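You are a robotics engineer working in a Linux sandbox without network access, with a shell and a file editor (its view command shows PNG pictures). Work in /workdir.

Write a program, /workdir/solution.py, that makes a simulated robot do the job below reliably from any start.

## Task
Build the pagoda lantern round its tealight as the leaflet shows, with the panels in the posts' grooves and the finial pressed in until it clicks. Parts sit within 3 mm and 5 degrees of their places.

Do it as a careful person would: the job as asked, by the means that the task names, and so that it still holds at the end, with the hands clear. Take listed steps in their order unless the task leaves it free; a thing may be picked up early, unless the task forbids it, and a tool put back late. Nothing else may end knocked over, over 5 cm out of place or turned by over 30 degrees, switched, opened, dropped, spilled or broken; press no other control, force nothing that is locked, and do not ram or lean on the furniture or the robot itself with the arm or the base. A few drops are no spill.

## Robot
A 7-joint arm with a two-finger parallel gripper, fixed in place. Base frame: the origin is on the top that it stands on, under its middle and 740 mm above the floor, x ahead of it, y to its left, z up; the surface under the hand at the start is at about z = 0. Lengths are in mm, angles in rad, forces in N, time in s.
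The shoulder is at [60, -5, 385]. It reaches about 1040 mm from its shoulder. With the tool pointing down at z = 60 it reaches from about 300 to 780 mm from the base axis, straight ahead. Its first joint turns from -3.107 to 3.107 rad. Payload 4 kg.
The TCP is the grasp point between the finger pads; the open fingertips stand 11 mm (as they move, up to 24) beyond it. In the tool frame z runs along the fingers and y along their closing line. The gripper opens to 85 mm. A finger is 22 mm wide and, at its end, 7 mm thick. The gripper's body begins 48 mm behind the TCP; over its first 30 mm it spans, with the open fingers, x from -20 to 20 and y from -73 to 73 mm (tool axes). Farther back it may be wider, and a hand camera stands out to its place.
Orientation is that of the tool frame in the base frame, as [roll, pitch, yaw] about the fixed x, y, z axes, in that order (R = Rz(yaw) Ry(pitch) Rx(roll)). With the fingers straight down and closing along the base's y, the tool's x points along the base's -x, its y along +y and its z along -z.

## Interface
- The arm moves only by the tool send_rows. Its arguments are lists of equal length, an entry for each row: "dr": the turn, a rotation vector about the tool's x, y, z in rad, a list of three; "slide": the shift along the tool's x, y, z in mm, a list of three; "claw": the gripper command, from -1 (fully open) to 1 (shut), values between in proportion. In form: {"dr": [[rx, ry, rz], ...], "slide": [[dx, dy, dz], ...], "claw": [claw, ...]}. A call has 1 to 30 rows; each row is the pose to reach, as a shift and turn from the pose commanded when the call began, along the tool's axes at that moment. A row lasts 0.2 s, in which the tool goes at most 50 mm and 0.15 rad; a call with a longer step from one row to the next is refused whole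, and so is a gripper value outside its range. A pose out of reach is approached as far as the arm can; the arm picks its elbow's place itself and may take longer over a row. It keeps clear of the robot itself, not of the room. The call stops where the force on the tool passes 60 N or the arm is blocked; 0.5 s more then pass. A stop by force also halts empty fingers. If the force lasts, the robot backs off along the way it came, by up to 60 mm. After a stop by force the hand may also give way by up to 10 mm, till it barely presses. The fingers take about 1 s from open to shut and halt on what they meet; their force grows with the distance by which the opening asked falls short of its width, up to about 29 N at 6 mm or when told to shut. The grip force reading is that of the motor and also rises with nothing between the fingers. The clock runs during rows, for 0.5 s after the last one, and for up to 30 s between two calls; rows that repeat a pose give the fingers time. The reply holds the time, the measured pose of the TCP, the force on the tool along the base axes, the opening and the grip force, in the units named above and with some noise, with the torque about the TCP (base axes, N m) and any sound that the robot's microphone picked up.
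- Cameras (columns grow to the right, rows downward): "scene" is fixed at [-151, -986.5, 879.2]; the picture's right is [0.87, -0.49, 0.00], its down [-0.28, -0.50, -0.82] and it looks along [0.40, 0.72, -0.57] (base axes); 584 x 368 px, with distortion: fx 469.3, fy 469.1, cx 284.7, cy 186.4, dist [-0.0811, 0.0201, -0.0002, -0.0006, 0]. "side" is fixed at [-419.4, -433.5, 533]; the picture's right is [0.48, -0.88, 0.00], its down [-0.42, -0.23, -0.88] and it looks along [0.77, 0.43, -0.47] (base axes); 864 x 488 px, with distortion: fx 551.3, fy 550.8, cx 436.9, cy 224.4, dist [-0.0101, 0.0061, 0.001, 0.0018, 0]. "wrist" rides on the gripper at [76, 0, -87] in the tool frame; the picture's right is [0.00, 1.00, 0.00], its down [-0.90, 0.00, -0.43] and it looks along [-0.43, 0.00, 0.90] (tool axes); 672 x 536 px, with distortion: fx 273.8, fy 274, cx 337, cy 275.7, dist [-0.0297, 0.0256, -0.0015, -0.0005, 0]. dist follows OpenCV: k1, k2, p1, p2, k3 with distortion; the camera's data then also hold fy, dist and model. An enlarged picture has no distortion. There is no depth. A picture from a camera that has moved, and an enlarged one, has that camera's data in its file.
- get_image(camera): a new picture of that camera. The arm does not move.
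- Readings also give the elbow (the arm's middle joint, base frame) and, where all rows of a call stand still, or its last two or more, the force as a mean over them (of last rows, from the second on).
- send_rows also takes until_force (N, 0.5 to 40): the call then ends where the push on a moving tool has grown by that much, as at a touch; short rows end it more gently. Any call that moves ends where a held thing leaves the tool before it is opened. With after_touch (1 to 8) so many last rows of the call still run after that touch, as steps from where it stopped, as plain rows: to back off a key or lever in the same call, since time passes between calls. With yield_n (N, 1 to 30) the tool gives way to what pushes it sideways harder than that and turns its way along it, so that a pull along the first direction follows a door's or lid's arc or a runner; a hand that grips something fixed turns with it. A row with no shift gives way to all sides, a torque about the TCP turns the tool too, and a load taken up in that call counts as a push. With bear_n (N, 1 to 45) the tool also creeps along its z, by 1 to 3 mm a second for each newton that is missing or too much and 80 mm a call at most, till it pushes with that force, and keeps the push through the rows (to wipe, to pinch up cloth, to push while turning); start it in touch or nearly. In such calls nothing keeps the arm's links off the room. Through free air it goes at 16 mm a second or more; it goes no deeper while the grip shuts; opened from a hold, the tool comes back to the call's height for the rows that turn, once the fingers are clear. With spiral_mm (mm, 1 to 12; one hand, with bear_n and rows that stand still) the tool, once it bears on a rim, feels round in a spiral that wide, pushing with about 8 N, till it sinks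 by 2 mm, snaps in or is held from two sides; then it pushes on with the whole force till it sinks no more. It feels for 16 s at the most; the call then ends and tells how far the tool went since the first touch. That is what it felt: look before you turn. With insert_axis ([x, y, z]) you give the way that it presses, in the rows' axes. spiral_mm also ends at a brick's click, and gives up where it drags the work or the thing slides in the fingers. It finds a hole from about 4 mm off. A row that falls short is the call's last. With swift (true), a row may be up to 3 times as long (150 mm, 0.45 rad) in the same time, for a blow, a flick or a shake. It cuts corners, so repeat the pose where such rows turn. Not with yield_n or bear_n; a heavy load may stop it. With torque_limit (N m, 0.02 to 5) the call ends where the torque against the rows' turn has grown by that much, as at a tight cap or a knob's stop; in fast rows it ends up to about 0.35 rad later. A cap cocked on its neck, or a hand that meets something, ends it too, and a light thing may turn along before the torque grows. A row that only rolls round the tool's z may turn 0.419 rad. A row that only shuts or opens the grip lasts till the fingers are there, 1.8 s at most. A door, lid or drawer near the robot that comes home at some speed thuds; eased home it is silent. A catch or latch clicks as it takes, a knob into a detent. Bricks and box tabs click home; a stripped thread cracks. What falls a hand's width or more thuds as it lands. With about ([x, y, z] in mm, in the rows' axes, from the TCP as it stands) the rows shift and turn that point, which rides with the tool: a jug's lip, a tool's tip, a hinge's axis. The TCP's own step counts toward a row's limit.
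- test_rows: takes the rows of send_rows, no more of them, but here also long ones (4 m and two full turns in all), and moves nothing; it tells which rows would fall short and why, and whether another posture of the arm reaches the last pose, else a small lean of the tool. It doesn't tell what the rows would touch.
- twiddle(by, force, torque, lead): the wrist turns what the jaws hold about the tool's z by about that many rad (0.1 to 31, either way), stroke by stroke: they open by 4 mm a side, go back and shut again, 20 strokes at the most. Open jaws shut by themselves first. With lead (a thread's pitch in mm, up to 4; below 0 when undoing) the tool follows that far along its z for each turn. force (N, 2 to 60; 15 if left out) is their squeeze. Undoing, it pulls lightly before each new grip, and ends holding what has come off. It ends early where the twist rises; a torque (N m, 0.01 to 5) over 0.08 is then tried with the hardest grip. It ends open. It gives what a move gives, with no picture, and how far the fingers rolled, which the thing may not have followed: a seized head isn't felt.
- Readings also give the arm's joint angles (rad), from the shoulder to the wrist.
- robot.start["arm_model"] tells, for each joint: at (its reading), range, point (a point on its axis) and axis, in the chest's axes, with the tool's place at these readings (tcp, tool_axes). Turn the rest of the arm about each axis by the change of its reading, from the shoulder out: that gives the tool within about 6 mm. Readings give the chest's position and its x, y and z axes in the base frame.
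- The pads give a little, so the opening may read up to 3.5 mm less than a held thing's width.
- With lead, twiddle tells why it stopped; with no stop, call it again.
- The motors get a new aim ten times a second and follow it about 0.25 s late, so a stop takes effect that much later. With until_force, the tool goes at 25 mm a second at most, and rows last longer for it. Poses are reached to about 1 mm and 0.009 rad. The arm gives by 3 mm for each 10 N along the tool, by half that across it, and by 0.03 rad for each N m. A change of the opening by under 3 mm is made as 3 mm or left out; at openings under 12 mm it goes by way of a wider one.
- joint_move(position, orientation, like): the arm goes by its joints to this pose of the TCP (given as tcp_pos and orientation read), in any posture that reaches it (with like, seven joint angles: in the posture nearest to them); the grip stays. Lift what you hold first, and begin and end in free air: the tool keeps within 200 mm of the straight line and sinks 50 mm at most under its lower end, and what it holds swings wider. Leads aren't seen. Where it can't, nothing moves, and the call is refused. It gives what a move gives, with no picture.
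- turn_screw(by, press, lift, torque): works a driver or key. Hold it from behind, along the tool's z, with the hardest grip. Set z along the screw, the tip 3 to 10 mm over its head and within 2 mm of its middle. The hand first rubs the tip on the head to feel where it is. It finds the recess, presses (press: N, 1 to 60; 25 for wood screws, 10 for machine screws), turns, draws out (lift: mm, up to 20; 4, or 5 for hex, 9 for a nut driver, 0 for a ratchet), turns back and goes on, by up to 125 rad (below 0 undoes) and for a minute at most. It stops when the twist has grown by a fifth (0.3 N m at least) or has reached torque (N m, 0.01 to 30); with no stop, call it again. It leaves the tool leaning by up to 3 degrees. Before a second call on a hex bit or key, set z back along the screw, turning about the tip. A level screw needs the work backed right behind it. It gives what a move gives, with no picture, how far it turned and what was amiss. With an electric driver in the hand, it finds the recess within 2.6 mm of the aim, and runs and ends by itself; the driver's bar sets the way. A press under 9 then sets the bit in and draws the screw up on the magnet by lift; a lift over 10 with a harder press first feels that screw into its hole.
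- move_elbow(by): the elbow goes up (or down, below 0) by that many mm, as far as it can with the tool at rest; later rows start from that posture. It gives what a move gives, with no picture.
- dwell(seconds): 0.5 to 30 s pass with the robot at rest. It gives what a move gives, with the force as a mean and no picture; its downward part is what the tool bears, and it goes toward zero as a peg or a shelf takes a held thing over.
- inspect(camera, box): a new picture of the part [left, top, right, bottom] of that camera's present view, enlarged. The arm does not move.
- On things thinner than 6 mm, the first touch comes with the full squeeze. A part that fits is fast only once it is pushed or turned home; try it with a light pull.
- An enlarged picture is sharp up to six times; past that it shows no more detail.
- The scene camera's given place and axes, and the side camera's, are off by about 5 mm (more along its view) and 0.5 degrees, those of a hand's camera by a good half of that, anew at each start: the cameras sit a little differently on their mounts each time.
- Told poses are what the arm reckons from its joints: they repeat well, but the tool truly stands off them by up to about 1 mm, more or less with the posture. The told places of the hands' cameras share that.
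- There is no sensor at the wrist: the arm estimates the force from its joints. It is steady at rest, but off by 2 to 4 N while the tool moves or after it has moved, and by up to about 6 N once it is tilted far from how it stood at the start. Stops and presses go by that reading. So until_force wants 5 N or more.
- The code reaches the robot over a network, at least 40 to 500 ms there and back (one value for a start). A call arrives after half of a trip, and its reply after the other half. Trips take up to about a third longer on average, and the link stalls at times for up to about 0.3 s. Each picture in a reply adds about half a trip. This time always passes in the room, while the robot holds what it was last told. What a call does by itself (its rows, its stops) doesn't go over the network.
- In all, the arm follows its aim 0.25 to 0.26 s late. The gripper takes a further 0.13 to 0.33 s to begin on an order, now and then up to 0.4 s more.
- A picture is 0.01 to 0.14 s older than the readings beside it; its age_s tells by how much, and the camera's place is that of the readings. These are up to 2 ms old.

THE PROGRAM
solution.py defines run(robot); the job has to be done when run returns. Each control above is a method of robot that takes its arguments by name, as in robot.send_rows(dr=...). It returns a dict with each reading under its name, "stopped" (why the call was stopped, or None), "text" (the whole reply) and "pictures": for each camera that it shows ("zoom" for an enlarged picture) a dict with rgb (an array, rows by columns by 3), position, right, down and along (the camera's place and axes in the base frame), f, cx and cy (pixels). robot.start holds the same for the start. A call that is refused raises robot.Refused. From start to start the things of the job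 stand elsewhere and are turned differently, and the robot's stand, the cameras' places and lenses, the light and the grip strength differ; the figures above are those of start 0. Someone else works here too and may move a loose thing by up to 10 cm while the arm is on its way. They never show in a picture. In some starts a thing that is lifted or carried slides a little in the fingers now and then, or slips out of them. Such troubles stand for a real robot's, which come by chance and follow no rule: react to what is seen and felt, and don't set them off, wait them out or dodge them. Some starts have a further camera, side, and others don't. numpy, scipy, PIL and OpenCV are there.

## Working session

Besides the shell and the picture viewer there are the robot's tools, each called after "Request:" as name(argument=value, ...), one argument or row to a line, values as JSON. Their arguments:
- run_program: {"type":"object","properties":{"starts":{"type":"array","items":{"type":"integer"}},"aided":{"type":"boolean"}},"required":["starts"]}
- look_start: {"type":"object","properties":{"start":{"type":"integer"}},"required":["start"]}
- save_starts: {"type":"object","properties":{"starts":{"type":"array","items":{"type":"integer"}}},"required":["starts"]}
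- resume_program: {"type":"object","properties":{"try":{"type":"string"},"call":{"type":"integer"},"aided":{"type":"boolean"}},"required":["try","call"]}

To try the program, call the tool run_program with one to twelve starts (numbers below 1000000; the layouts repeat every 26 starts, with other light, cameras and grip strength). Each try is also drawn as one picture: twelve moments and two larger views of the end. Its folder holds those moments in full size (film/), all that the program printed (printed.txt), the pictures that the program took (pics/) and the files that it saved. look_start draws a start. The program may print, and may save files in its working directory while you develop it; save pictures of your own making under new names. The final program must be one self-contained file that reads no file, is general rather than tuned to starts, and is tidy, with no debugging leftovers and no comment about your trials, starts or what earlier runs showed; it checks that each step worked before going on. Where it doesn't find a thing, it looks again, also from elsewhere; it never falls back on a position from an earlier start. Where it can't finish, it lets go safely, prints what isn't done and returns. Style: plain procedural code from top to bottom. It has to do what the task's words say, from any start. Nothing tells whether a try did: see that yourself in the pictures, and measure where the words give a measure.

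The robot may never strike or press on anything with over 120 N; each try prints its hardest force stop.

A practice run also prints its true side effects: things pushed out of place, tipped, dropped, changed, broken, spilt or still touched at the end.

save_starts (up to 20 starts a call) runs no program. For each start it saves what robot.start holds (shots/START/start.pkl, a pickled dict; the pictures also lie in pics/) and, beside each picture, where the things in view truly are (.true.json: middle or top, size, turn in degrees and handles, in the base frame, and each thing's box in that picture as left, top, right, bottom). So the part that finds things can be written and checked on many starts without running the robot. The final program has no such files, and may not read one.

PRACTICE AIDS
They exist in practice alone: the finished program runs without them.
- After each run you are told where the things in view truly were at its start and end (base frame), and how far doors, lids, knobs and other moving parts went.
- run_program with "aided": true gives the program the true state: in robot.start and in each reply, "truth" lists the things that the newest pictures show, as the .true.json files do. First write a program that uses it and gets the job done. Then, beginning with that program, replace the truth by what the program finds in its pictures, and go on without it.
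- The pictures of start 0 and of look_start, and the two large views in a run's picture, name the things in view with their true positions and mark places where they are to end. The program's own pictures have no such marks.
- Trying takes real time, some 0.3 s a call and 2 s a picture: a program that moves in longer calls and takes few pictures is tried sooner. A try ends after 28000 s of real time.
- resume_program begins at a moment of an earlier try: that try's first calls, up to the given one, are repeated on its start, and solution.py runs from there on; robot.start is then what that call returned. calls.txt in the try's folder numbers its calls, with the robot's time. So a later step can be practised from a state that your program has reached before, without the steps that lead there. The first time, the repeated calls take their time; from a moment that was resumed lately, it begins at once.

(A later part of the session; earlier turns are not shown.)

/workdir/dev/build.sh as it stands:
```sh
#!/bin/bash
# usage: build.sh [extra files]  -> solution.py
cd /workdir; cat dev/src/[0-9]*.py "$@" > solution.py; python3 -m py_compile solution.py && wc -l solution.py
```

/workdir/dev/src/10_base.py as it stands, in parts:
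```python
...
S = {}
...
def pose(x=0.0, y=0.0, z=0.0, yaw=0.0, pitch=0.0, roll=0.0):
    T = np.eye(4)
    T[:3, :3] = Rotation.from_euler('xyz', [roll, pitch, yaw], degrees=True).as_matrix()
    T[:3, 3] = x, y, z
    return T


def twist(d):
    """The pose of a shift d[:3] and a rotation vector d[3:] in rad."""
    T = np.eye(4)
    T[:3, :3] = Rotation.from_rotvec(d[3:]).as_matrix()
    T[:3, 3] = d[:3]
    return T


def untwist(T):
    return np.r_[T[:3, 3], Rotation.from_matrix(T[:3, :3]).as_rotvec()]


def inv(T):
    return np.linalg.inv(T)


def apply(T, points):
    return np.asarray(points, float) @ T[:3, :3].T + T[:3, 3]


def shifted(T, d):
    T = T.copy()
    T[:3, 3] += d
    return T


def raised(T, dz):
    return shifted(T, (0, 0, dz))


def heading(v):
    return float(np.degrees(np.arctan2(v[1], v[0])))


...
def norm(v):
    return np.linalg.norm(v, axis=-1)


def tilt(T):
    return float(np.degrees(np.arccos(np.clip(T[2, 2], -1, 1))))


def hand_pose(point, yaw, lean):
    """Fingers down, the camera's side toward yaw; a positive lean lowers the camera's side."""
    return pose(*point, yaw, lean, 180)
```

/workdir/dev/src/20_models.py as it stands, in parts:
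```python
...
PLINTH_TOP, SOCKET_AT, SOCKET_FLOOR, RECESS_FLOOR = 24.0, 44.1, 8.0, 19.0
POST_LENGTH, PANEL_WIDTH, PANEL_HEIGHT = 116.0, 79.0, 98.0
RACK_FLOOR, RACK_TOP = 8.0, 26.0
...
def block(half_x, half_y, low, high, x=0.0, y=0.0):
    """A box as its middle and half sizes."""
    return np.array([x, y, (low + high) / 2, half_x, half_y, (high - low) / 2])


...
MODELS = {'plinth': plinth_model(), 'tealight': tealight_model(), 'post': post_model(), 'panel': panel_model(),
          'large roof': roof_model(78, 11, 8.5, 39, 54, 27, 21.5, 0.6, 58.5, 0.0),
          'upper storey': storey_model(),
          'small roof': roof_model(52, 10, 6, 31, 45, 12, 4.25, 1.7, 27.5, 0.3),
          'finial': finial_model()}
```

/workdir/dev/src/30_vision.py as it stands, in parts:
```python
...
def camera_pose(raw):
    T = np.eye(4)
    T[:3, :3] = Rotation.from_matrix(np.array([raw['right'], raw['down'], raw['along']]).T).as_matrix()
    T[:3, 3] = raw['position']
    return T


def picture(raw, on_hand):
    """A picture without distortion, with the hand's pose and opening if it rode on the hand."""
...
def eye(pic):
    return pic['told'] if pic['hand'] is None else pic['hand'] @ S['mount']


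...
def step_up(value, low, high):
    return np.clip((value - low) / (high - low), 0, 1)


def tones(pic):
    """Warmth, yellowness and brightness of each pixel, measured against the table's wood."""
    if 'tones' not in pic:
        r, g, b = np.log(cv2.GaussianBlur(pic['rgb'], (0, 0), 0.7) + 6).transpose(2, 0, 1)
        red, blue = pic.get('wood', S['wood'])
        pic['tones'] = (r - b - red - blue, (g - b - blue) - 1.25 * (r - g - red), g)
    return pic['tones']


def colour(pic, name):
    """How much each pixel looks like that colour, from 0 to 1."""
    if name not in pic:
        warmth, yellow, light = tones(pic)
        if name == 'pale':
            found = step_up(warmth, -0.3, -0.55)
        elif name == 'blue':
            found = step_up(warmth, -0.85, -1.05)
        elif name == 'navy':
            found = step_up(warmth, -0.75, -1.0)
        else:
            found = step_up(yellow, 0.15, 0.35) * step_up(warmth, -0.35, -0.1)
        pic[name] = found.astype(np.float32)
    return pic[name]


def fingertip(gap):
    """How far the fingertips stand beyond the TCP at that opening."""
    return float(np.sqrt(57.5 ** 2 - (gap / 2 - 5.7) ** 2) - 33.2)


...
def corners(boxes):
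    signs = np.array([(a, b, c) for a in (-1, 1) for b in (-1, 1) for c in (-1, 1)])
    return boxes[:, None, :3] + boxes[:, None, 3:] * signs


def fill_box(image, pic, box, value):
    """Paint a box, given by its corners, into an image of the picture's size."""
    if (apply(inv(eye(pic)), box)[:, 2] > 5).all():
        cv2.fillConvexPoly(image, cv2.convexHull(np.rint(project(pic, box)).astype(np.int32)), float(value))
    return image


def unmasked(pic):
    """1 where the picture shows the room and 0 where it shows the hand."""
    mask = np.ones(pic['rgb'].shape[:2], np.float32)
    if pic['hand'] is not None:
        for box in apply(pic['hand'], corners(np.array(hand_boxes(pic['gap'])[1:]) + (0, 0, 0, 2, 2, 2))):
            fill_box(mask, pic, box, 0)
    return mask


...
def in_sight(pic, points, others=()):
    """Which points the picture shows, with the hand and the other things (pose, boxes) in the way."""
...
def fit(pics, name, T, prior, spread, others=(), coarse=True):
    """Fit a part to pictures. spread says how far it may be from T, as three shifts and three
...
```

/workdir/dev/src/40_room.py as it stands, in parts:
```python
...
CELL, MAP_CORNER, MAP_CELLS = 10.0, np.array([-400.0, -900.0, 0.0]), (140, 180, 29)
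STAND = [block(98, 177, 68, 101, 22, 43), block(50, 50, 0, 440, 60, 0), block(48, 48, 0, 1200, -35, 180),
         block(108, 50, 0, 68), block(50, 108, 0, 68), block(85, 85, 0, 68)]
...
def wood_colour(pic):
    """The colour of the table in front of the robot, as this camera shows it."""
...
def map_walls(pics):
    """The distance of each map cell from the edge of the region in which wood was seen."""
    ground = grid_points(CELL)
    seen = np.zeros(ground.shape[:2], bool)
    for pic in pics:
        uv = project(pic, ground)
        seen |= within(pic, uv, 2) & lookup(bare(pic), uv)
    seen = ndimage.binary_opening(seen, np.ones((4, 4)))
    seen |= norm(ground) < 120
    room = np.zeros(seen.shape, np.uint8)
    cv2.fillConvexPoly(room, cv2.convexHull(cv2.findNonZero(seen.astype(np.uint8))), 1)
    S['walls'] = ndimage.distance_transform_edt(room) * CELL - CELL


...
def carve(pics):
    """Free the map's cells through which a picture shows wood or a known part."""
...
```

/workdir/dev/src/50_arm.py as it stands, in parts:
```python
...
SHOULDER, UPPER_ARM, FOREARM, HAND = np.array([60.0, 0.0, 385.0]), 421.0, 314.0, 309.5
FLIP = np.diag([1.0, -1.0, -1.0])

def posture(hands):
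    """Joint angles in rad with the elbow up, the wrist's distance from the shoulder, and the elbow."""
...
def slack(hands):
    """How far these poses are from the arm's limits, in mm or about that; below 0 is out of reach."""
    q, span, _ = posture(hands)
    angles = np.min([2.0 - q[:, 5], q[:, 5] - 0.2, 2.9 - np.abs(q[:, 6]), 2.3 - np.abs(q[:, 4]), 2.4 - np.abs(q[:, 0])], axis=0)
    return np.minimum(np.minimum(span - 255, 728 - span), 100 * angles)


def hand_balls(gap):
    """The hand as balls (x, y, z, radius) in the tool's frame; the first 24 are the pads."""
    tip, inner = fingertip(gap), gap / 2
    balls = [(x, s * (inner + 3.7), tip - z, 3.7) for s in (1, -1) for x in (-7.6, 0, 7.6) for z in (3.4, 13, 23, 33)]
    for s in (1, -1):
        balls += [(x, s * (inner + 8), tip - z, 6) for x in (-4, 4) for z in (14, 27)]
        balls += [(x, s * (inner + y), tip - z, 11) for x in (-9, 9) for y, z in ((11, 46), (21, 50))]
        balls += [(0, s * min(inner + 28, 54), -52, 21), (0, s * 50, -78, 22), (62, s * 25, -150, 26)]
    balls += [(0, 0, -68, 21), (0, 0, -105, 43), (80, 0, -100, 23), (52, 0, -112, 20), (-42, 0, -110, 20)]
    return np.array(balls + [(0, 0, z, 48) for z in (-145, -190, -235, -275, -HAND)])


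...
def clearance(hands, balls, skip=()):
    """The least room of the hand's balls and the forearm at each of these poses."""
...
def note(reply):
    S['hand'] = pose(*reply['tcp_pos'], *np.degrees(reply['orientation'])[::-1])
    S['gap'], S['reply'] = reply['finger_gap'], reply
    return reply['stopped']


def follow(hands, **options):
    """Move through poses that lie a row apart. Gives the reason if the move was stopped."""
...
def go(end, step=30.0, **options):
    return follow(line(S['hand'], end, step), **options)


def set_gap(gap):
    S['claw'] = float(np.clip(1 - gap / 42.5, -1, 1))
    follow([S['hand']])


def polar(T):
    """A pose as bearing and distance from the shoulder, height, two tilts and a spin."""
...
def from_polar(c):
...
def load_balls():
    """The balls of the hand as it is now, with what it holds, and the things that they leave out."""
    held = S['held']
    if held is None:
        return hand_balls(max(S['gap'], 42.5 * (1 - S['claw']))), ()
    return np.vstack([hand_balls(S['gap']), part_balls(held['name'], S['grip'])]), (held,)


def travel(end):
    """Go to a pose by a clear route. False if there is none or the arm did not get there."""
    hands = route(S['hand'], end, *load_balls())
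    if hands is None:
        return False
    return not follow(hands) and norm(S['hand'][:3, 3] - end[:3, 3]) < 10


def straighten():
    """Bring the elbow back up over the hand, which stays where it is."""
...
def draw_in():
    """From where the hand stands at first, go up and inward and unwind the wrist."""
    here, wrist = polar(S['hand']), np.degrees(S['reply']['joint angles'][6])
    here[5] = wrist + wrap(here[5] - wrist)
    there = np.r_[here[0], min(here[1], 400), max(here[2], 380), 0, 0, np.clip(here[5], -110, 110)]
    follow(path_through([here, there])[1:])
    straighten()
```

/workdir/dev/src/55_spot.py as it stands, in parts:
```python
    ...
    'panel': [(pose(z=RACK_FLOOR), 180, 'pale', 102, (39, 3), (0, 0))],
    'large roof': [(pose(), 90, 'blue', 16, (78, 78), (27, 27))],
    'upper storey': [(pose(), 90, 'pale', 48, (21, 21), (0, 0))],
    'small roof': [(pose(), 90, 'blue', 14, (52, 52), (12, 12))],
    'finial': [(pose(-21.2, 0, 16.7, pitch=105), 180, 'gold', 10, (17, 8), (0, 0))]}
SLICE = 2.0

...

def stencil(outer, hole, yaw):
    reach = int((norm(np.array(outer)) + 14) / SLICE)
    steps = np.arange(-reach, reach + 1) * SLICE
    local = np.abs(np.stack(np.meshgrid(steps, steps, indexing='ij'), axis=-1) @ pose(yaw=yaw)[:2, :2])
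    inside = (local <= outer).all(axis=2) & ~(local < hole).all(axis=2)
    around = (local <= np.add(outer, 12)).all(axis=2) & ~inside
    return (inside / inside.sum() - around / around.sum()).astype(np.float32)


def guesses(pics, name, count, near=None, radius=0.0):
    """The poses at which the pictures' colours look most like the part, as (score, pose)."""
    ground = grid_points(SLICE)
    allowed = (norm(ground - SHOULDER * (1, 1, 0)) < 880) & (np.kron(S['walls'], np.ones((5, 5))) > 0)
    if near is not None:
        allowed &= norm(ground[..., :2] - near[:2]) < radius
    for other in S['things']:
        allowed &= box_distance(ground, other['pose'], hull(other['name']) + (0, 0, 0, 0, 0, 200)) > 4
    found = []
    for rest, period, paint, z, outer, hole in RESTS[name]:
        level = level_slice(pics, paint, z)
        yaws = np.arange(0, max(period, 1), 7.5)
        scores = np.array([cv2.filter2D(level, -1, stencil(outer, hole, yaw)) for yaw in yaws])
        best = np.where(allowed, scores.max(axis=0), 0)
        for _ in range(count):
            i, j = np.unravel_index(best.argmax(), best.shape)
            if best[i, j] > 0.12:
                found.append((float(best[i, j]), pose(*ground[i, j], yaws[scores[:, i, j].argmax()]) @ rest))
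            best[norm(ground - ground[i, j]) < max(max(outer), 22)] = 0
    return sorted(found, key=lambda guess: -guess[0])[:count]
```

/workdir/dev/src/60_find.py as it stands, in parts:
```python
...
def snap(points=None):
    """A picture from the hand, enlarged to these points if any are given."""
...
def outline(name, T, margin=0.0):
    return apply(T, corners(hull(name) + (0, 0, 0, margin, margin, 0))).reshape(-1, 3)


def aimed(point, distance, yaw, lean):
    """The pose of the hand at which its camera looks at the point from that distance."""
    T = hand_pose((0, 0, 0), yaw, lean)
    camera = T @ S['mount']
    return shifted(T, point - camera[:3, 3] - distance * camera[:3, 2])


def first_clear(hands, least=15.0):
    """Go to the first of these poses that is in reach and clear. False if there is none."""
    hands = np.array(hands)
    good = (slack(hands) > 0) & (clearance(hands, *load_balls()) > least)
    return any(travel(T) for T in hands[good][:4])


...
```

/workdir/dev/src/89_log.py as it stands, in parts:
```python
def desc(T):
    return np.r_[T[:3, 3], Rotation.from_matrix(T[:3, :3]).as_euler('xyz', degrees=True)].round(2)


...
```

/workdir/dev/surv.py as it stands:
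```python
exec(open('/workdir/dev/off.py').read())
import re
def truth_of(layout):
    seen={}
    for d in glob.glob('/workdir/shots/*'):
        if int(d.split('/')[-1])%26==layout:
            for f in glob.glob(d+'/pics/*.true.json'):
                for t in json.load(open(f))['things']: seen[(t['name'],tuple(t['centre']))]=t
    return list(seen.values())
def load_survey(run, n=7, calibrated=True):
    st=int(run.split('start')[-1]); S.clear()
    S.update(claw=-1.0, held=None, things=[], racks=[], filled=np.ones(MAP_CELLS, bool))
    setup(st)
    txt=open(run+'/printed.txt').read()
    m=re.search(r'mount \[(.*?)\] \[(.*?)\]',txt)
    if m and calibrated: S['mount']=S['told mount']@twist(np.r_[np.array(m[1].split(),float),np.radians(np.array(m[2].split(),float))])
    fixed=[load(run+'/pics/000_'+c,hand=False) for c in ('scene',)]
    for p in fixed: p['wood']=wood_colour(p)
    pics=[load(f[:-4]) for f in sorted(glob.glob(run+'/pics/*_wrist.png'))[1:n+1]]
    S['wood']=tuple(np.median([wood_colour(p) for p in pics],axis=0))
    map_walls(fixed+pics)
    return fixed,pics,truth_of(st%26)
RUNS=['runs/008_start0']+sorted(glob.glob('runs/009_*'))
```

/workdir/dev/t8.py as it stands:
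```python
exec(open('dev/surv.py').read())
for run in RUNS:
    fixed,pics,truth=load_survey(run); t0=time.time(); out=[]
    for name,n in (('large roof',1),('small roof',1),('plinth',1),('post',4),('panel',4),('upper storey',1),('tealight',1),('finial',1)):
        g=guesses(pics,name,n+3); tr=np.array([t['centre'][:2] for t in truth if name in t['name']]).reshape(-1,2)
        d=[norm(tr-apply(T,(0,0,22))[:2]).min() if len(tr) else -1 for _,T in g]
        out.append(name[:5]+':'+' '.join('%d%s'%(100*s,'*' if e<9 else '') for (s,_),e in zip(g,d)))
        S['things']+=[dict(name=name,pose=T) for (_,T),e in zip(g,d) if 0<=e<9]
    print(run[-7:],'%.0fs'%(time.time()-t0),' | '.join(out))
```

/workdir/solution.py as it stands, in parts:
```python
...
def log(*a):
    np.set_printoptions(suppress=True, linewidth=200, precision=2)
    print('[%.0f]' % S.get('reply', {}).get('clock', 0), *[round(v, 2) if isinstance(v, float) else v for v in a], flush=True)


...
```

View /workdir/out/a.png

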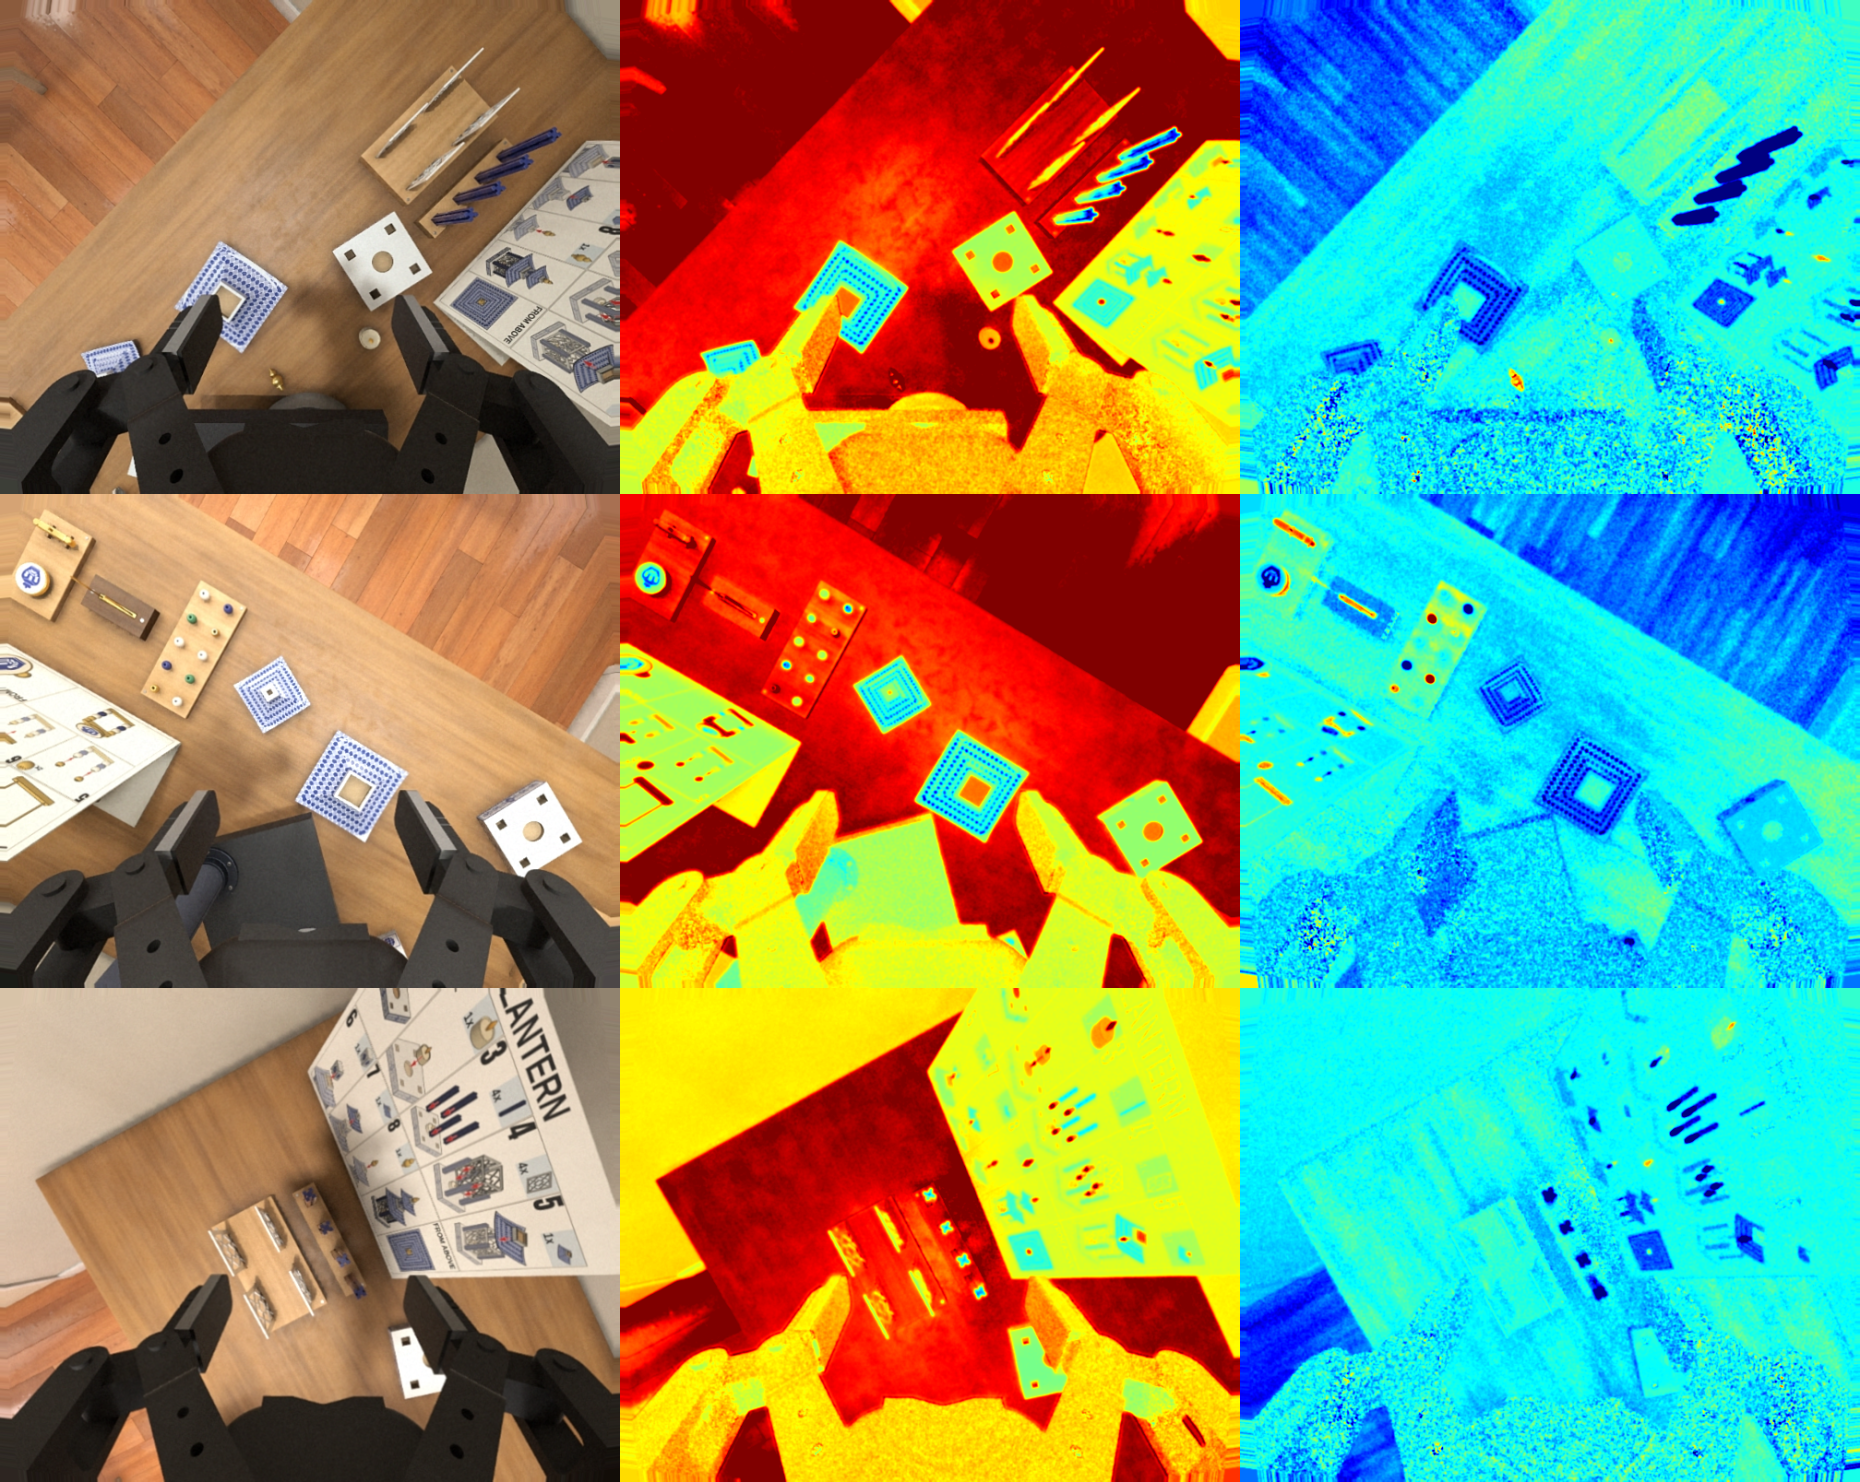

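```bash
cd /workdir; python3 - <<'EOF'
p='dev/src/30_vision.py'; s=open(p).read()
i=s.index("        if name == 'pale':"); j=s.index("        pic[name] = found")
s=s[:i]+'''        if name == 'pale':
            found = step_up(warmth, 0.0, -0.45)
        elif name == 'blue':
            found = step_up(yellow, -0.02, -0.12) * step_up(warmth, -0.5, -0.7)
        elif name == 'navy':
            found = step_up(yellow, -0.08, -0.3) * step_up(warmth, 0.0, -0.3)
        else:
            found = step_up(yellow, 0.12, 0.3) * step_up(warmth, -0.35, -0.1)
'''+s[j:]
s=s.replace('''    """1 where the picture shows the room and 0 where it shows the hand."""
    mask = np.ones(pic['rgb'].shape[:2], np.float32)
''','''    """1 where the picture shows the room and 0 where it shows the hand or the robot's stand."""
    mask = np.ones(pic['rgb'].shape[:2], np.float32)
    for box in corners(np.array(STAND)):
        fill_box(mask, pic, np.minimum(box, (1e3, 1e3, 300)), 0)
''')
s=s.replace("""Warmth, yellowness and brightness of each""","""Warmth and yellowness of each""").replace("(g - b - blue) - 1.25 * (r - g - red), g)","(g - b - blue) - 1.25 * (r - g - red))").replace("warmth, yellow, light = tones(pic)","warmth, yellow = tones(pic)")
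open(p,'w').write(s)
p='dev/src/55_spot.py'; s=open(p).read()
i=s.index("def stencil("); j=s.index("def guesses(")
s=s[:i]+'''def likeness(level, outer, hole, yaw):
    """By how much the colour within the outline passes that beside it and in its hole."""
    reach = int((norm(np.array(outer)) + 16) / SLICE)
    steps = np.arange(-reach, reach + 1) * SLICE
    local = np.stack(np.meshgrid(steps, steps, indexing='ij'), axis=-1) @ pose(yaw=yaw)[:2, :2]
    beyond = np.abs(local) - outer
    in_hole = (np.abs(local) < hole).all(axis=2)
    zones = [(beyond <= 0).all(axis=2) & ~in_hole] + [in_hole] * (hole[0] > 0)
    zones += [(beyond[..., 1 - i] <= 3) & (beyond[..., i] > 3) & (beyond[..., i] < 13) & (s * local[..., i] > 0)
              for i in (0, 1) for s in (1, -1)]
    means = np.array([cv2.filter2D(level, -1, (zone / zone.sum()).astype(np.float32)) for zone in zones])
    return means[0] - 0.6 * means[1:].max(axis=0) - 0.4 * means[1:].mean(axis=0)


'''+s[j:]
s=s.replace("cv2.filter2D(level, -1, stencil(outer, hole, yaw))","likeness(level, outer, hole, yaw)")
s=s.replace("SLICE = 2.0","SLICE = 2.5").replace("np.ones((5, 5))","np.ones((4, 4))").replace("'blue', 16, (78, 78), (27, 27)","'blue', 14, (76, 76), (22, 22)").replace("'blue', 14, (52, 52), (12, 12)","'blue', 12, (50, 50), (10, 10)")
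open(p,'w').write(s)
EOF
python3 dev/t8.py
```

```text
_start0 16s large:61* | small:59* | plint:61* 14 14 13 | post:67* 55* 54* 51* 36 33 22 | panel:64* 62* 61* 58* 51 41 36 | upper:69* 44 31 31 | teali:66* 57 39 36 | finia:56* 15
_start1 14s large:67* | small:56* | plint:66* 15 15 13 | post:59* 46* 45 43* 42 40* 39 | panel:62* 60* 55* 54* 39 35 33 | upper:52 46* 38 27 | teali:49* 33 26 23 | finia:38* 25 23
start11 12s large:77* | small:14 | plint:49* 14 13 12 | post:59* 51* 34* 33 25* 19 17 | panel:59* 58* 56* 52* 37 31 30 | upper:65* 34 28 24 | teali:58* 26 26 22 | finia:75*
start12 13s large:69* | small:78* | plint:55* 14 12 12 | post:63* 60* 55* 55* 42 42 40 | panel:66* 63* 57* 51* 34 32 31 | upper:61 60 35 26 | teali:63* 36 31 27 | finia:50* 31 19 15
start17 15s large:74* 12 | small:79* | plint:68* 17 15 15 | post:61* 59* 57* 55* 41 38 38 | panel:62* 62* 57* 53* 37 36 35 | upper:62 53* 50 26 | teali:64* 32 26 25 | finia:35* 20 16 12
start21 15s large:69* | small:71* | plint:56* 13 13 12 | post:59* 56* 53* 48* 47 33 29 | panel:69* 63* 62* 59* 52 33 32 | upper:68 65* 34 29 | teali:66* 38 37 34 | finia:55* 37 32 23
start22 15s large:62* | small:77* 17 | plint:47* 18 13 13 | post:60* 60* 54* 50* 49 27 20 | panel:68* 64* 60* 56* 33 33 32 | upper:63* 38 36 29 | teali:50* 49 47 33 | finia:52* 22 15 12
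start23 15s large:70* | small:71* | plint:63* 15 12 12 | post:57* 50 48* 48* 46 45* 30 | panel:64* 63* 60* 56* 37 37 34 | upper:87 80* 33 29 | teali:53* 50 35 32 | finia:46 45 45 43
start24 14s large:70* | small:66* | plint:55* 16 16 14 | post:54* 53* 49* 47 46 46* 34 | panel:63* 54* 54* 52* 36 34 33 | upper:85 58* 55 39 | teali:74* 46 37 32 | finia:48 43 43 36
start25 12s large:44* | small: | plint:72* 14 | post:61* 57* 57* 57* 31 24 22 | panel:56* 56* 54 52* 47* 43 40 | upper:68* 39 36 32 | teali:57* 32 27 27 | finia:38*
_start3 13s large:65* 13 | small:75* 13 | plint:54* 16 13 | post:62* 58* 56* 50* 46 26 19 | panel:68* 67* 60* 58* 33 33 32 | upper:72* 43 37 37 | teali:64* 58 57 38 | finia:57 47*
_start5 14s large:75* | small:79* 17 | plint:55* 17 15 13 | post:56* 56* 49 48* 48 48 46* | panel:69* 64* 63* 59* 40 38 35 | upper:89* 69* 39* 35* | teali:69* 57 46 41 | finia:46 46* 45 41
_start8 14s large:77* 12 | small:77* | plint:53* 14 13 13 | post:56* 53* 53* 53* 45 38 27 | panel:67* 65* 65* 57* 40 38 32 | upper:50* 43 30 29 | teali:64* 49 44 42 | finia:39* 16 14 13
```

```bash
cd /workdir; python3 - <<'EOF'
p='dev/src/60_find.py'; s=open(p).read()
i=s.index("def first_clear(")
s=s[:i]+'''def clear_ones(hands, least):
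    hands = np.array(hands)
    hands = hands[slack(hands) > 0]
    return hands[clearance(hands, *load_balls()) > least] if len(hands) else hands


def first_clear(hands, least=15.0):
    """Go to the first of these poses that is in reach and clear. False if there is none."""
    return any(travel(T) for T in clear_ones(hands, least)[:4])


def look_down_on(point, distance, spin=0.0):
    """Bring the hand's camera over a point, or as nearly over it as the room allows."""
    bearing = heading(point - SHOULDER)
    views = [(abs(lean + 25) + 0.15 * more + 0.1 * abs(turn), aimed(point, distance + more, bearing + spin + turn, lean))
             for lean in (-25, -15, -35, -5, -45, 5, 15, -55, 25) for more in (0, 60, 120, 190) for turn in (0, 50, -50, 100, -100)]
    return first_clear([T for _, T in sorted(views, key=lambda view: view[0])], 18)


def wide_picture():
    """A picture of all that the hand's camera sees, which also goes into the map."""
    pic = snap()
    S['wide'].append(pic)
    map_walls(S['fixed'] + S['wide'])
    carve([pic])
    return pic


def survey():
    """Wide pictures of the table from high above it."""
    pics, side = [], 1 if polar(S['hand'])[0] > 0 else -1
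    stations = [(75, 320), (0, 320), (-75, 320), (-62, 540), (-20, 540), (20, 540), (62, 540)]
    for bearing, radius in stations:
        for _ in range(2):
            hands = from_polar(np.array([(side * bearing * share, radius - pull, 380, 0, -22, 0) for share in (1, 0.8, 0.6, 0.4)
                                         for pull in (0, -40, -80, 50, 100, 150) if 300 < radius - pull < 560]))
            hands = clear_ones(hands, 25)[:1]
            if not len(hands) or (pics and norm(hands[0, :3, 3] - S['hand'][:3, 3]) < 60) or not travel(hands[0]):
                break
            straighten()
            pics.append(wide_picture())
            log('survey', polar(S['hand']))
    return pics


def upright(T):
    """The level frame under that pose, turned like it."""
    axis = T[:3, 1] if abs(T[2, 1]) < 0.7 else np.cross(Z, T[:3, 0])
    return pose(*T[:3, 3], heading(axis) - 90)


def middle(thing):
    points = outline(thing['name'], thing['pose'])
    return (points.min(axis=0) + points.max(axis=0)) / 2


def in_rack(thing):
    return thing['name'] in ('post', 'panel') and not thing.get('built') and tilt(thing['pose']) < 20


def rack_round(thing):
    return upright(thing['pose']), np.array([block(*((27, 27) if thing['name'] == 'post' else (56, 42)), -RACK_FLOOR, RACK_TOP - RACK_FLOOR)])


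def in_the_way(thing):
    """The other things, as they may hide this one."""
    others = [(other['pose'], MODELS[other['name']]['solids']) for other in S['things']
              if other is not thing and norm(other['pose'][:2, 3] - thing['pose'][:2, 3]) < 260]
    return others + ([rack_round(thing)] if in_rack(thing) and thing is not S['held'] else [])


def measure(thing, pic, shift, turn, turns=(0,)):
    """Fit a thing that rests on something level. Gives its pose and the share of its edges found."""
    name, frame = thing['name'], upright(thing['pose'])
    frame[:2, 3] = middle(thing)[:2]
    rock = 0.6 if in_rack(thing) else 0.15
    spread = (shift, shift, 0.5, rock, rock, turn if MODELS[name]['turns'] or tilt(thing['pose']) > 20 else 0.01)
    fits = [fit([pic], name, frame @ pose(yaw=a) @ inv(frame) @ thing['pose'], frame @ pose(yaw=a), spread, in_the_way(thing)) for a in turns]
    return max(fits, key=lambda found: found[1])[:2]


def well_seen(thing):
    """Whether the hand's camera, where it is, has a steep and free view of the thing."""
    view, points = dict(S['lens'], hand=S['hand'], gap=S['gap']), outline(thing['name'], thing['pose'], 10)
    ray = eye(view)[:3, 3] - middle(thing)
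    return norm(ray) < 480 and ray[2] > 0.85 * norm(ray) and in_sight(view, points).all()


def examine(name, T):
    """Check a guess in an enlarged picture. Gives the thing, or None if it is something else."""
    thing = dict(name=name, pose=T)
    if not well_seen(thing):
        if not look_down_on(middle(thing), 330):
            return None
        wide_picture()
    pic = snap(outline(name, T, 14))
    turns = {'post': (0, 30, 60), 'finial': (0, 180)}.get(name, (0,))
    thing['pose'], share = measure(thing, pic, 4, 9, turns)
    thing['pose'], share = measure(thing, pic, 1.2, 2.5)
    log('examine', name, desc(T), '->', desc(thing['pose']), share)
    return thing if share > 0.6 else None


def find(name, count, pics, near=None, radius=0.0):
    """Look for that many more parts of a kind, going by these wide pictures. Gives how many are still missing."""
    for score, T in guesses(pics, name, count + 4, near, radius):
        log('guess', name, score)
        thing = examine(name, T) if count else None
        if thing and all(norm(middle(thing) - middle(other)) > 14 for other in S['things']):
            S['things'].append(thing)
            S['racks'] += [rack_round(thing)] * in_rack(thing)
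            count -= 1
    return count


def calibrate(plinth):
    """Find where the hand's camera truly sits, from pictures of the plinth taken from several sides."""
    top, views, taken = raised(plinth['pose'], PLINTH_TOP), [], []
    bearing = heading(top[:3, 3] - SHOULDER)
    for spin, lean in ((0, -25), (110, -25), (110, 10), (0, 15), (-110, 10), (-110, -25)):
        options = [(abs(more) + 0.3 * abs(turn) + 0.3 * distance, aimed(top[:3, 3], distance, bearing + spin + turn, lean + more))
                   for distance in (190, 230, 280, 340) for more in (0, 12, -12, 24, 36) for turn in (0, 30, -30, 60, -60)]
        hands = [T for _, T in sorted(options, key=lambda option: option[0])
                 if all(norm(untwist(inv(T) @ earlier)[3:]) > 0.35 for earlier in taken)]
        if first_clear(hands, 18):
            taken.append(S['hand'])
            pic = snap(outline('plinth', plinth['pose'], 10))
            T = fit([pic], 'plinth', plinth['pose'], top, (5, 5, 4, 0.5, 0.5, 1.5), in_the_way(plinth))[0]
            T, share, information = fit([pic], 'plinth', T, T @ pose(z=PLINTH_TOP), (20, 20, 20, 5, 5, 5), in_the_way(plinth), False)
            log('calibration view', desc(T), share)
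            if share < 0.4:
                return False
            noise = 0.2 * inv(information) + np.diag(np.r_[[0.2] * 3, np.radians([0.04] * 3)] ** 2)
            views.append((pic['hand'], inv(eye(pic)) @ T @ pose(z=PLINTH_TOP), np.linalg.cholesky(inv(noise)).T))
    if len(views) < 3:
        return False
    top = upright(top)
    top[2, 3] = PLINTH_TOP
    spread = np.r_[[3.0] * 3, np.radians([0.4] * 3), 50, 50, 0.6, np.radians([0.15, 0.15, 20])]

    def misfit(x):
        mount, there = S['told mount'] @ twist(x[:6]), top @ twist(x[6:])
        return np.concatenate([root @ untwist(inv(hand @ mount @ seen) @ there) for hand, seen, root in views] + [x / spread])

    x = optimize.least_squares(misfit, np.zeros(12), x_scale=spread, loss='soft_l1', f_scale=2).x
    S['mount'], plinth['pose'] = S['told mount'] @ twist(x[:6]), top @ twist(x[6:]) @ pose(z=-PLINTH_TOP)
    log('mount', x[:3], np.degrees(x[3:6]), 'plinth', desc(plinth['pose']), 'misfit', np.abs(misfit(x)).max())
    return True


def loose(name):
    return [thing for thing in S['things'] if thing['name'] == name and not thing.get('built') and thing is not S['held']]


def built(name):
    return [thing for thing in S['things'] if thing['name'] == name and thing.get('built')]


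def find_again(name, near):
    """Forget where the loose parts of a kind were and look for them anew, first round that point."""
    stale = loose(name)
    S['things'] = [thing for thing in S['things'] if not any(thing is other for other in stale)]
    missing = KIT[name] - len(built(name))
    set_gap(85)
    for spin in (0, 80, -80):
        if missing and near is not None and look_down_on(near, 380, spin):
            missing = find(name, missing, [wide_picture()], near, 330)
    if missing:
        find(name, missing, survey())
    return bool(loose(name))
'''
open(p,'w').write(s)
p='dev/src/20_models.py'; s=open(p).read()
s+='''KIT = {'plinth': 1, 'large roof': 1, 'small roof': 1, 'panel': 4, 'post': 4, 'upper storey': 1, 'tealight': 1, 'finial': 1}
'''
open(p,'w').write(s)
EOF
cat > dev/src/70_handle.py <<'EOF'


# ---------------------------------------------------------------- taking parts
# Where a part is pinched: the height of a point on its axis, its width there, and how far below
# that point the fingertips go.

PINCH = {'tealight': (17, 38, 10.5), 'post': (116, 16, 24), 'panel': (98, 3, 24), 'large roof': (54, 54, 12.5),
         'upper storey': (50, 42, 22), 'small roof': (45, 24, 12), 'finial': (22, 22, 11)}
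LEANS = (0, 8, -8, 16, -16, 24, -24, 32, -32, 40, -40, -46, -52, -58)
SPARE = 16.0


def variants(name):
    """The turns that leave a part looking the same."""
    turns = MODELS[name]['turns'] or 16
    return [pose(yaw=360.0 * k / turns) for k in range(turns)]


def backed(hands, distance):
    return hands @ pose(z=-distance)


def grasps(thing):
    """The poses of the hand at which it could pinch the thing, and their leans."""
    height, width, depth = PINCH[thing['name']]
    point = apply(thing['pose'], height * Z)
    hands, leans = [], []
    for variant in variants(thing['name']):
        axis = (thing['pose'] @ variant)[:3, 1]
        for lean in LEANS * bool(abs(axis[2]) < 0.15):
            slope = np.sin(np.radians(lean))
            across = np.clip(14 * slope, -9, 9)
            tip = np.r_[point[:2], max(point[2] - depth, 1.2) + (11 - abs(across)) * abs(slope)]
            hands.append(hand_pose(tip, heading(axis) + 90, lean) @ pose(-across, 0, -fingertip(width)))
            leans.append(lean)
    return np.array(hands).reshape(-1, 4, 4), np.array(leans)


def trouble(hands, gap, rise, skip):
    """How awkward it is to work at each of these poses and to leave it; infinite where it can't be done."""
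    cost = np.full(len(hands), np.inf)
    stages = [hands, backed(hands, 25), backed(hands, 50), pose(z=rise) @ hands]
    reach = np.min([slack(stage) for stage in stages], axis=0)
    good, balls = reach > 0, hand_balls(gap)
    if good.any():
        fingers = np.min([clearance(stage[good], balls[:FINGER_BALLS], skip) for stage in stages], axis=0)
        body = np.min([clearance(stage[good], balls[FINGER_BALLS:], skip) for stage in stages], axis=0)
        spin = np.degrees(np.abs(posture(hands[good])[0][:, 6]))
        cost[good] = np.where((fingers > 0.3) & (body > 2), 0.4 * np.maximum(30 - reach[good], 0) + 0.02 * spin
                              + np.maximum(16 - body, 0) + np.maximum(6 - fingers, 0), np.inf)
    return cost


def plan(thing, goals, rise):
    """The best way to bring a thing to one of the goals: the cost, the pose of the hand that takes
    it, and the goal's number. None if there is no way."""
    name, width = thing['name'], PINCH[thing['name']][1]
    picks, leans = grasps(thing)
    if not len(picks):
        return None
    cost = trouble(picks, width + SPARE, 30, (thing,)) + 0.3 * np.abs(leans)
    picks, cost = picks[cost < np.inf], cost[cost < np.inf]
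    if not len(picks):
        return None
    places = (np.array(goals)[None] @ (inv(thing['pose']) @ picks)[:, None]).reshape(-1, 4, 4)
    slant = np.degrees(np.arccos(np.clip(-places[:, 2, 2], -1, 1)))
    cost = np.repeat(cost, len(goals)) + trouble(places, width + 10, rise, (thing,)) + 0.3 * slant
    best = int(cost.argmin())
    log('plan', name, 'cost', cost[best], 'pick', polar(picks[best // len(goals)]), 'place', polar(places[best]))
    return (cost[best], picks[best // len(goals)], best % len(goals)) if cost[best] < np.inf else None


def squared(name, grip):
    """The pose in the hand that a part takes when the pads shut on it."""
    point = apply(grip, PINCH[name][0] * Z)
    axes = [(grip @ variant)[:3, 1] for variant in variants(name)]
    axis = max(axes, key=lambda a: a[1])
    frame = pose(*point)
    return pose(point[0], 0, point[2]) @ twist(np.r_[0, 0, 0, np.cross(axis, Y)]) @ inv(frame) @ grip


def holding():
    return S['held'] is not None and S['gap'] > max(PINCH[S['held']['name']][1] - 5, 1.2)


def take(thing, pick):
    """Pinch a thing and lift it. Gives 'held', 'gone' if it is not where it was, or 'failed'."""
    name = thing['name']
    width, offset = PINCH[name][1], inv(thing['pose']) @ pick
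    top = outline(name, thing['pose'])[:, 2].max()
    lowest = apply(pick, [(x, 0, fingertip(width + SPARE)) for x in (-11, 11)])[:, 2].min()
    back = (top + 10 - lowest) / -pick[2, 2]
    set_gap(width + SPARE)
    if not travel(backed(pick, back)):
        return 'failed'
    T, share = measure(thing, snap(outline(name, thing['pose'], 8)), 2, 3)
    log('take', name, desc(T), 'moved', untwist(inv(thing['pose']) @ T)[:3], share)
    if share < 0.5:
        return 'gone'
    thing['pose'] = T
    pick = T @ offset
    go(backed(pick, back))
    stopped = go(backed(pick, 5), 5, until_force=8) or go(pick, 1.7, until_force=8)
    log('at pick', untwist(inv(pick) @ S['hand'])[:3], stopped)
    if not stopped:
        if norm(untwist(inv(pick) @ S['hand'])[:3]) > 0.4:
            go(pick)
        set_gap(0)
        log('gap', S['gap'], S['reply']['grasp_force'], S['reply']['wrist_force'], untwist(inv(pick) @ S['hand'])[:3])
        if abs(S['gap'] - width + 0.5) < 2:
            S['held'], S['grip'] = thing, squared(name, inv(S['hand']) @ T)
            go(raised(S['hand'], 30 if in_rack(thing) else 16), 4)
            return 'held'
    set_gap(width + SPARE)
    go(backed(S['hand'], back), 10)
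    return 'failed'


# ---------------------------------------------------------------- putting parts in place

def see_held(pic):
    """Measure how the held part sits in the fingers. Gives the share of its edges that were found."""
    thing = S['held']
    name = thing['name']
    frame = S['hand'] @ pose(*apply(S['grip'], PINCH[name][0] * Z))
    T, share, _ = fit([pic], name, S['hand'] @ S['grip'], frame, (1.2, 0.4, 1.2, 0.4, 1.2, 0.5), in_the_way(thing))
    d = untwist(inv(frame) @ T @ inv(S['grip']) @ inv(S['hand']) @ frame)
    log('held', name, d[:3], np.degrees(d[3:]), share)
    if share > 0.5:
        S['grip'], thing['pose'] = inv(S['hand']) @ T, T
    return share


def see_base(pic, base):
    """Measure the part of the lantern that takes the next one; the rest of the lantern goes with it."""
    T, share = measure(base, pic, 1.5, 1.0)
    log('base', base['name'], desc(T), untwist(inv(base['pose']) @ T)[:3], share)
    if share > 0.4:
        change = T @ inv(base['pose'])
        for thing in S['things']:
            if thing.get('built'):
                thing['pose'] = change @ thing['pose']
    return share


def see_posts(pic):
    for post in built('post'):
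        T, share, _ = fit([pic], 'post', post['pose'], post['pose'] @ pose(z=16), (0.3, 0.3, 0.15, 0.5, 0.5, 1.5), in_the_way(post))
        log('post top', apply(inv(built('plinth')[0]['pose']) @ T, POST_LENGTH * Z), 'foot', desc(inv(built('plinth')[0]['pose']) @ T), share)
        if share > 0.5:
            post['pose'] = T


def entry_pose(name, seat):
    """Where a part must be as it enters. The posts' heads lead the panels and the large roof."""
    if name not in ('panel', 'large roof'):
        return seat
    heads = np.array([apply(inv(seat) @ post['pose'], POST_LENGTH * Z)[:2] for post in built('post')])
    if name == 'panel':
        heads = heads[np.abs(heads[:, 1]) < 20]
    due = np.sign(heads) * SOCKET_AT * (1, name != 'panel')
    yaw = (due[:, 0] * heads[:, 1] - due[:, 1] * heads[:, 0]).sum() / (due ** 2).sum()
    return seat @ pose(*heads.mean(axis=0), 0, np.degrees(yaw))


def miss(name, T):
    """How far the corners of the held part's foot are off that pose, sideways."""
    half = FOOT[name]
    points = np.array([(a * half[0], b * half[1], 0) for a in (1, -1) for b in (1, -1)])
    return float(np.abs(apply(inv(T) @ S['hand'] @ S['grip'], points) - points)[:, :2].max())


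FOOT = {'tealight': (0, 0), 'post': (8, 8), 'panel': (39, 0), 'large roof': (52, 52), 'upper storey': (21, 21),
        'small roof': (21, 21), 'finial': (0, 0)}


def lower(name, entry, seat, depth):
    """Line the held part up over its place and lower it till it touches. Gives the height of its
    foot over the seat."""
    out = inv(S['grip'])
    for height in (9, 6, 4, 2.5, 2, 2, 2, 2, 2, 2):
        go(raised(entry, depth + height) @ out, 12)
        e = untwist(inv(raised(entry, depth + height)) @ S['hand'] @ S['grip'])
        log('  line up', height, e[:3], np.degrees(e[3:]), miss(name, entry))
        if height < 3 and miss(name, entry) < 0.2:
            break
    start = S['hand'] @ S['grip']
    heights = np.r_[np.arange(depth + 1.5, depth - 3, -0.75), np.arange(depth - 3, 3, -4.8), np.arange(min(3, depth - 3), -4, -1)]
    way = untwist(inv(entry) @ seat)
    stopped = follow([raised(entry @ twist(way * np.clip(1 - h / depth, 0, 1)), h) @ out for h in heights], until_force=6)
    e = untwist(inv(seat) @ S['hand'] @ S['grip'])
    log('  lowered', e[:3], np.degrees(e[3:]), stopped, S['reply']['wrist_force'])
    return e[2]


def let_go():
    thing = S['held']
    thing['pose'], S['held'] = S['hand'] @ S['grip'], None
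    set_gap(PINCH[thing['name']][1] + 10)
    go(backed(S['hand'], 36), 6)


def put(thing, base, local, depth, back, up):
    """Put the held part on its base at that pose in the base's frame; it goes in by depth."""
    name = thing['name']
    for attempt in range(4):
        hand = raised(base['pose'] @ local, depth + up) @ inv(S['grip'])
        hand = shifted(hand, -back * np.cross(hand[:3, 1], -Z) * (1, 1, 0))
        if not travel(hand):
            return False
        thing['pose'] = S['hand'] @ S['grip']
        pic = snap(np.vstack([outline(name, thing['pose'], 3), outline(base['name'], base['pose'], 3)]))
        see_held(pic)
        see_base(pic, base)
        if name in ('panel', 'large roof'):
            see_posts(pic)
        seat = base['pose'] @ local
        entry = entry_pose(name, seat)
        go(raised(entry, depth + 14) @ inv(S['grip']), 15)
        height = lower(name, entry, seat, depth)
        if height < depth - 2.5:
            let_go()
            thing['built'] = True
            pic = snap(outline(name, thing['pose'], 8))
            T, share, _ = fit([pic], name, thing['pose'], thing['pose'], (1, 1, 1.5, 0.4, 0.4, 1), in_the_way(thing))
            log('placed', name, desc(inv(seat) @ T), share)
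            thing['pose'] = T
            return True
        snap(outline(name, S['hand'] @ S['grip'], 8))
        go(raised(S['hand'], 10), 3)
    return False
EOF
python3 - <<'EOF'
p='/workdir/dev/src/50_arm.py'; s=open(p).read()
s=s.replace('''    for s in (1, -1):
        balls += [(x, s * (inner + 8), tip - z, 6) for x in (-4, 4) for z in (14, 27)]
''','''    balls += [(x, s * (inner + 8), tip - z, 6) for s in (1, -1) for x in (-4, 4) for z in (14, 27)]
    for s in (1, -1):
''').replace("the first 24 are the pads","the fingers' ends come first").replace("FLIP = np.diag([1.0, -1.0, -1.0])","FLIP, FINGER_BALLS = np.diag([1.0, -1.0, -1.0]), 32")
open(p,'w').write(s)
EOF
cat > dev/src/80_run.py <<'EOF'


# ---------------------------------------------------------------- the job
# A step: the part, what it goes on, its pose there, how deep it goes in, and from how far back
# and how high over its way in the hand's camera sees both.

STEPS = ([('tealight', 'plinth', pose(z=RECESS_FLOOR), PLINTH_TOP - RECESS_FLOOR, 0, 22)]
         + [('post', 'plinth', pose(yaw=90 * k) @ pose(SOCKET_AT, SOCKET_AT, SOCKET_FLOOR), PLINTH_TOP - SOCKET_FLOOR, 0, 16) for k in range(4)]
         + [('panel', 'plinth', pose(yaw=90 * k) @ pose(0, SOCKET_AT, PLINTH_TOP), SOCKET_FLOOR + POST_LENGTH - PLINTH_TOP, 15, 35) for k in range(4)]
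         + [('large roof', 'plinth', pose(z=SOCKET_FLOOR + POST_LENGTH - 8), 8, 70, 25),
            ('upper storey', 'large roof', pose(z=42), 12, 10, 22),
            ('small roof', 'upper storey', pose(z=42), 8, 55, 20),
            ('finial', 'small roof', pose(z=33), 12, 0, 16)])


def begin(robot):
    S.clear()
    S.update(robot=robot, claw=-1.0, held=None, things=[], racks=[], wide=[], filled=np.ones(MAP_CELLS, bool))
    note(robot.start)
    shots = robot.start['pictures']
    S['mount'] = S['told mount'] = inv(S['hand']) @ camera_pose(shots['wrist'])
    S['lens'] = picture(shots['wrist'], True)
    S['fixed'] = [picture(shots[name], False) for name in shots if name != 'wrist']
    for pic in S['fixed']:
        pic['wood'] = wood_colour(pic)
    map_walls(S['fixed'])
    carve(S['fixed'])
    draw_in()
    S['wood'] = wood_colour(snap())


def find_kit():
    pics = survey()
    find('plinth', 1, pics)
    for _ in range(4):
        plinth = loose('plinth')
        if plinth and calibrate(plinth[0]):
            plinth[0]['built'] = True
            break
        find_again('plinth', plinth[0]['pose'][:3, 3] if plinth else None)
    for name, count in KIT.items():
        if name != 'plinth':
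            find(name, count, pics)
    carve(S['fixed'] + S['wide'])


def build(name, base_name, local, depth, back, up):
    base = built(base_name)[0]
    for attempt in range(6):
        if not loose(name) and not find_again(name, None):
            return False
        options = [local @ variant for variant in variants(name)]
        plans = [(plan(thing, [base['pose'] @ option for option in options], depth + up), thing) for thing in loose(name)]
        plans = [(way, thing) for way, thing in plans if way]
        if not plans:
            return False
        (_, pick, number), thing = min(plans, key=lambda p: p[0][0])
        outcome = take(thing, pick)
        if outcome == 'gone':
            find_again(name, middle(thing))
        elif outcome == 'held':
            return put(thing, base, options[number], depth, back, up)
    return False


def run(robot):
    begin(robot)
    find_kit()
    for step in STEPS:
        if not build(*step):
            print('Not done:', step[0])
            return
EOF
dev/build.sh
```

```text
1373 solution.py
```

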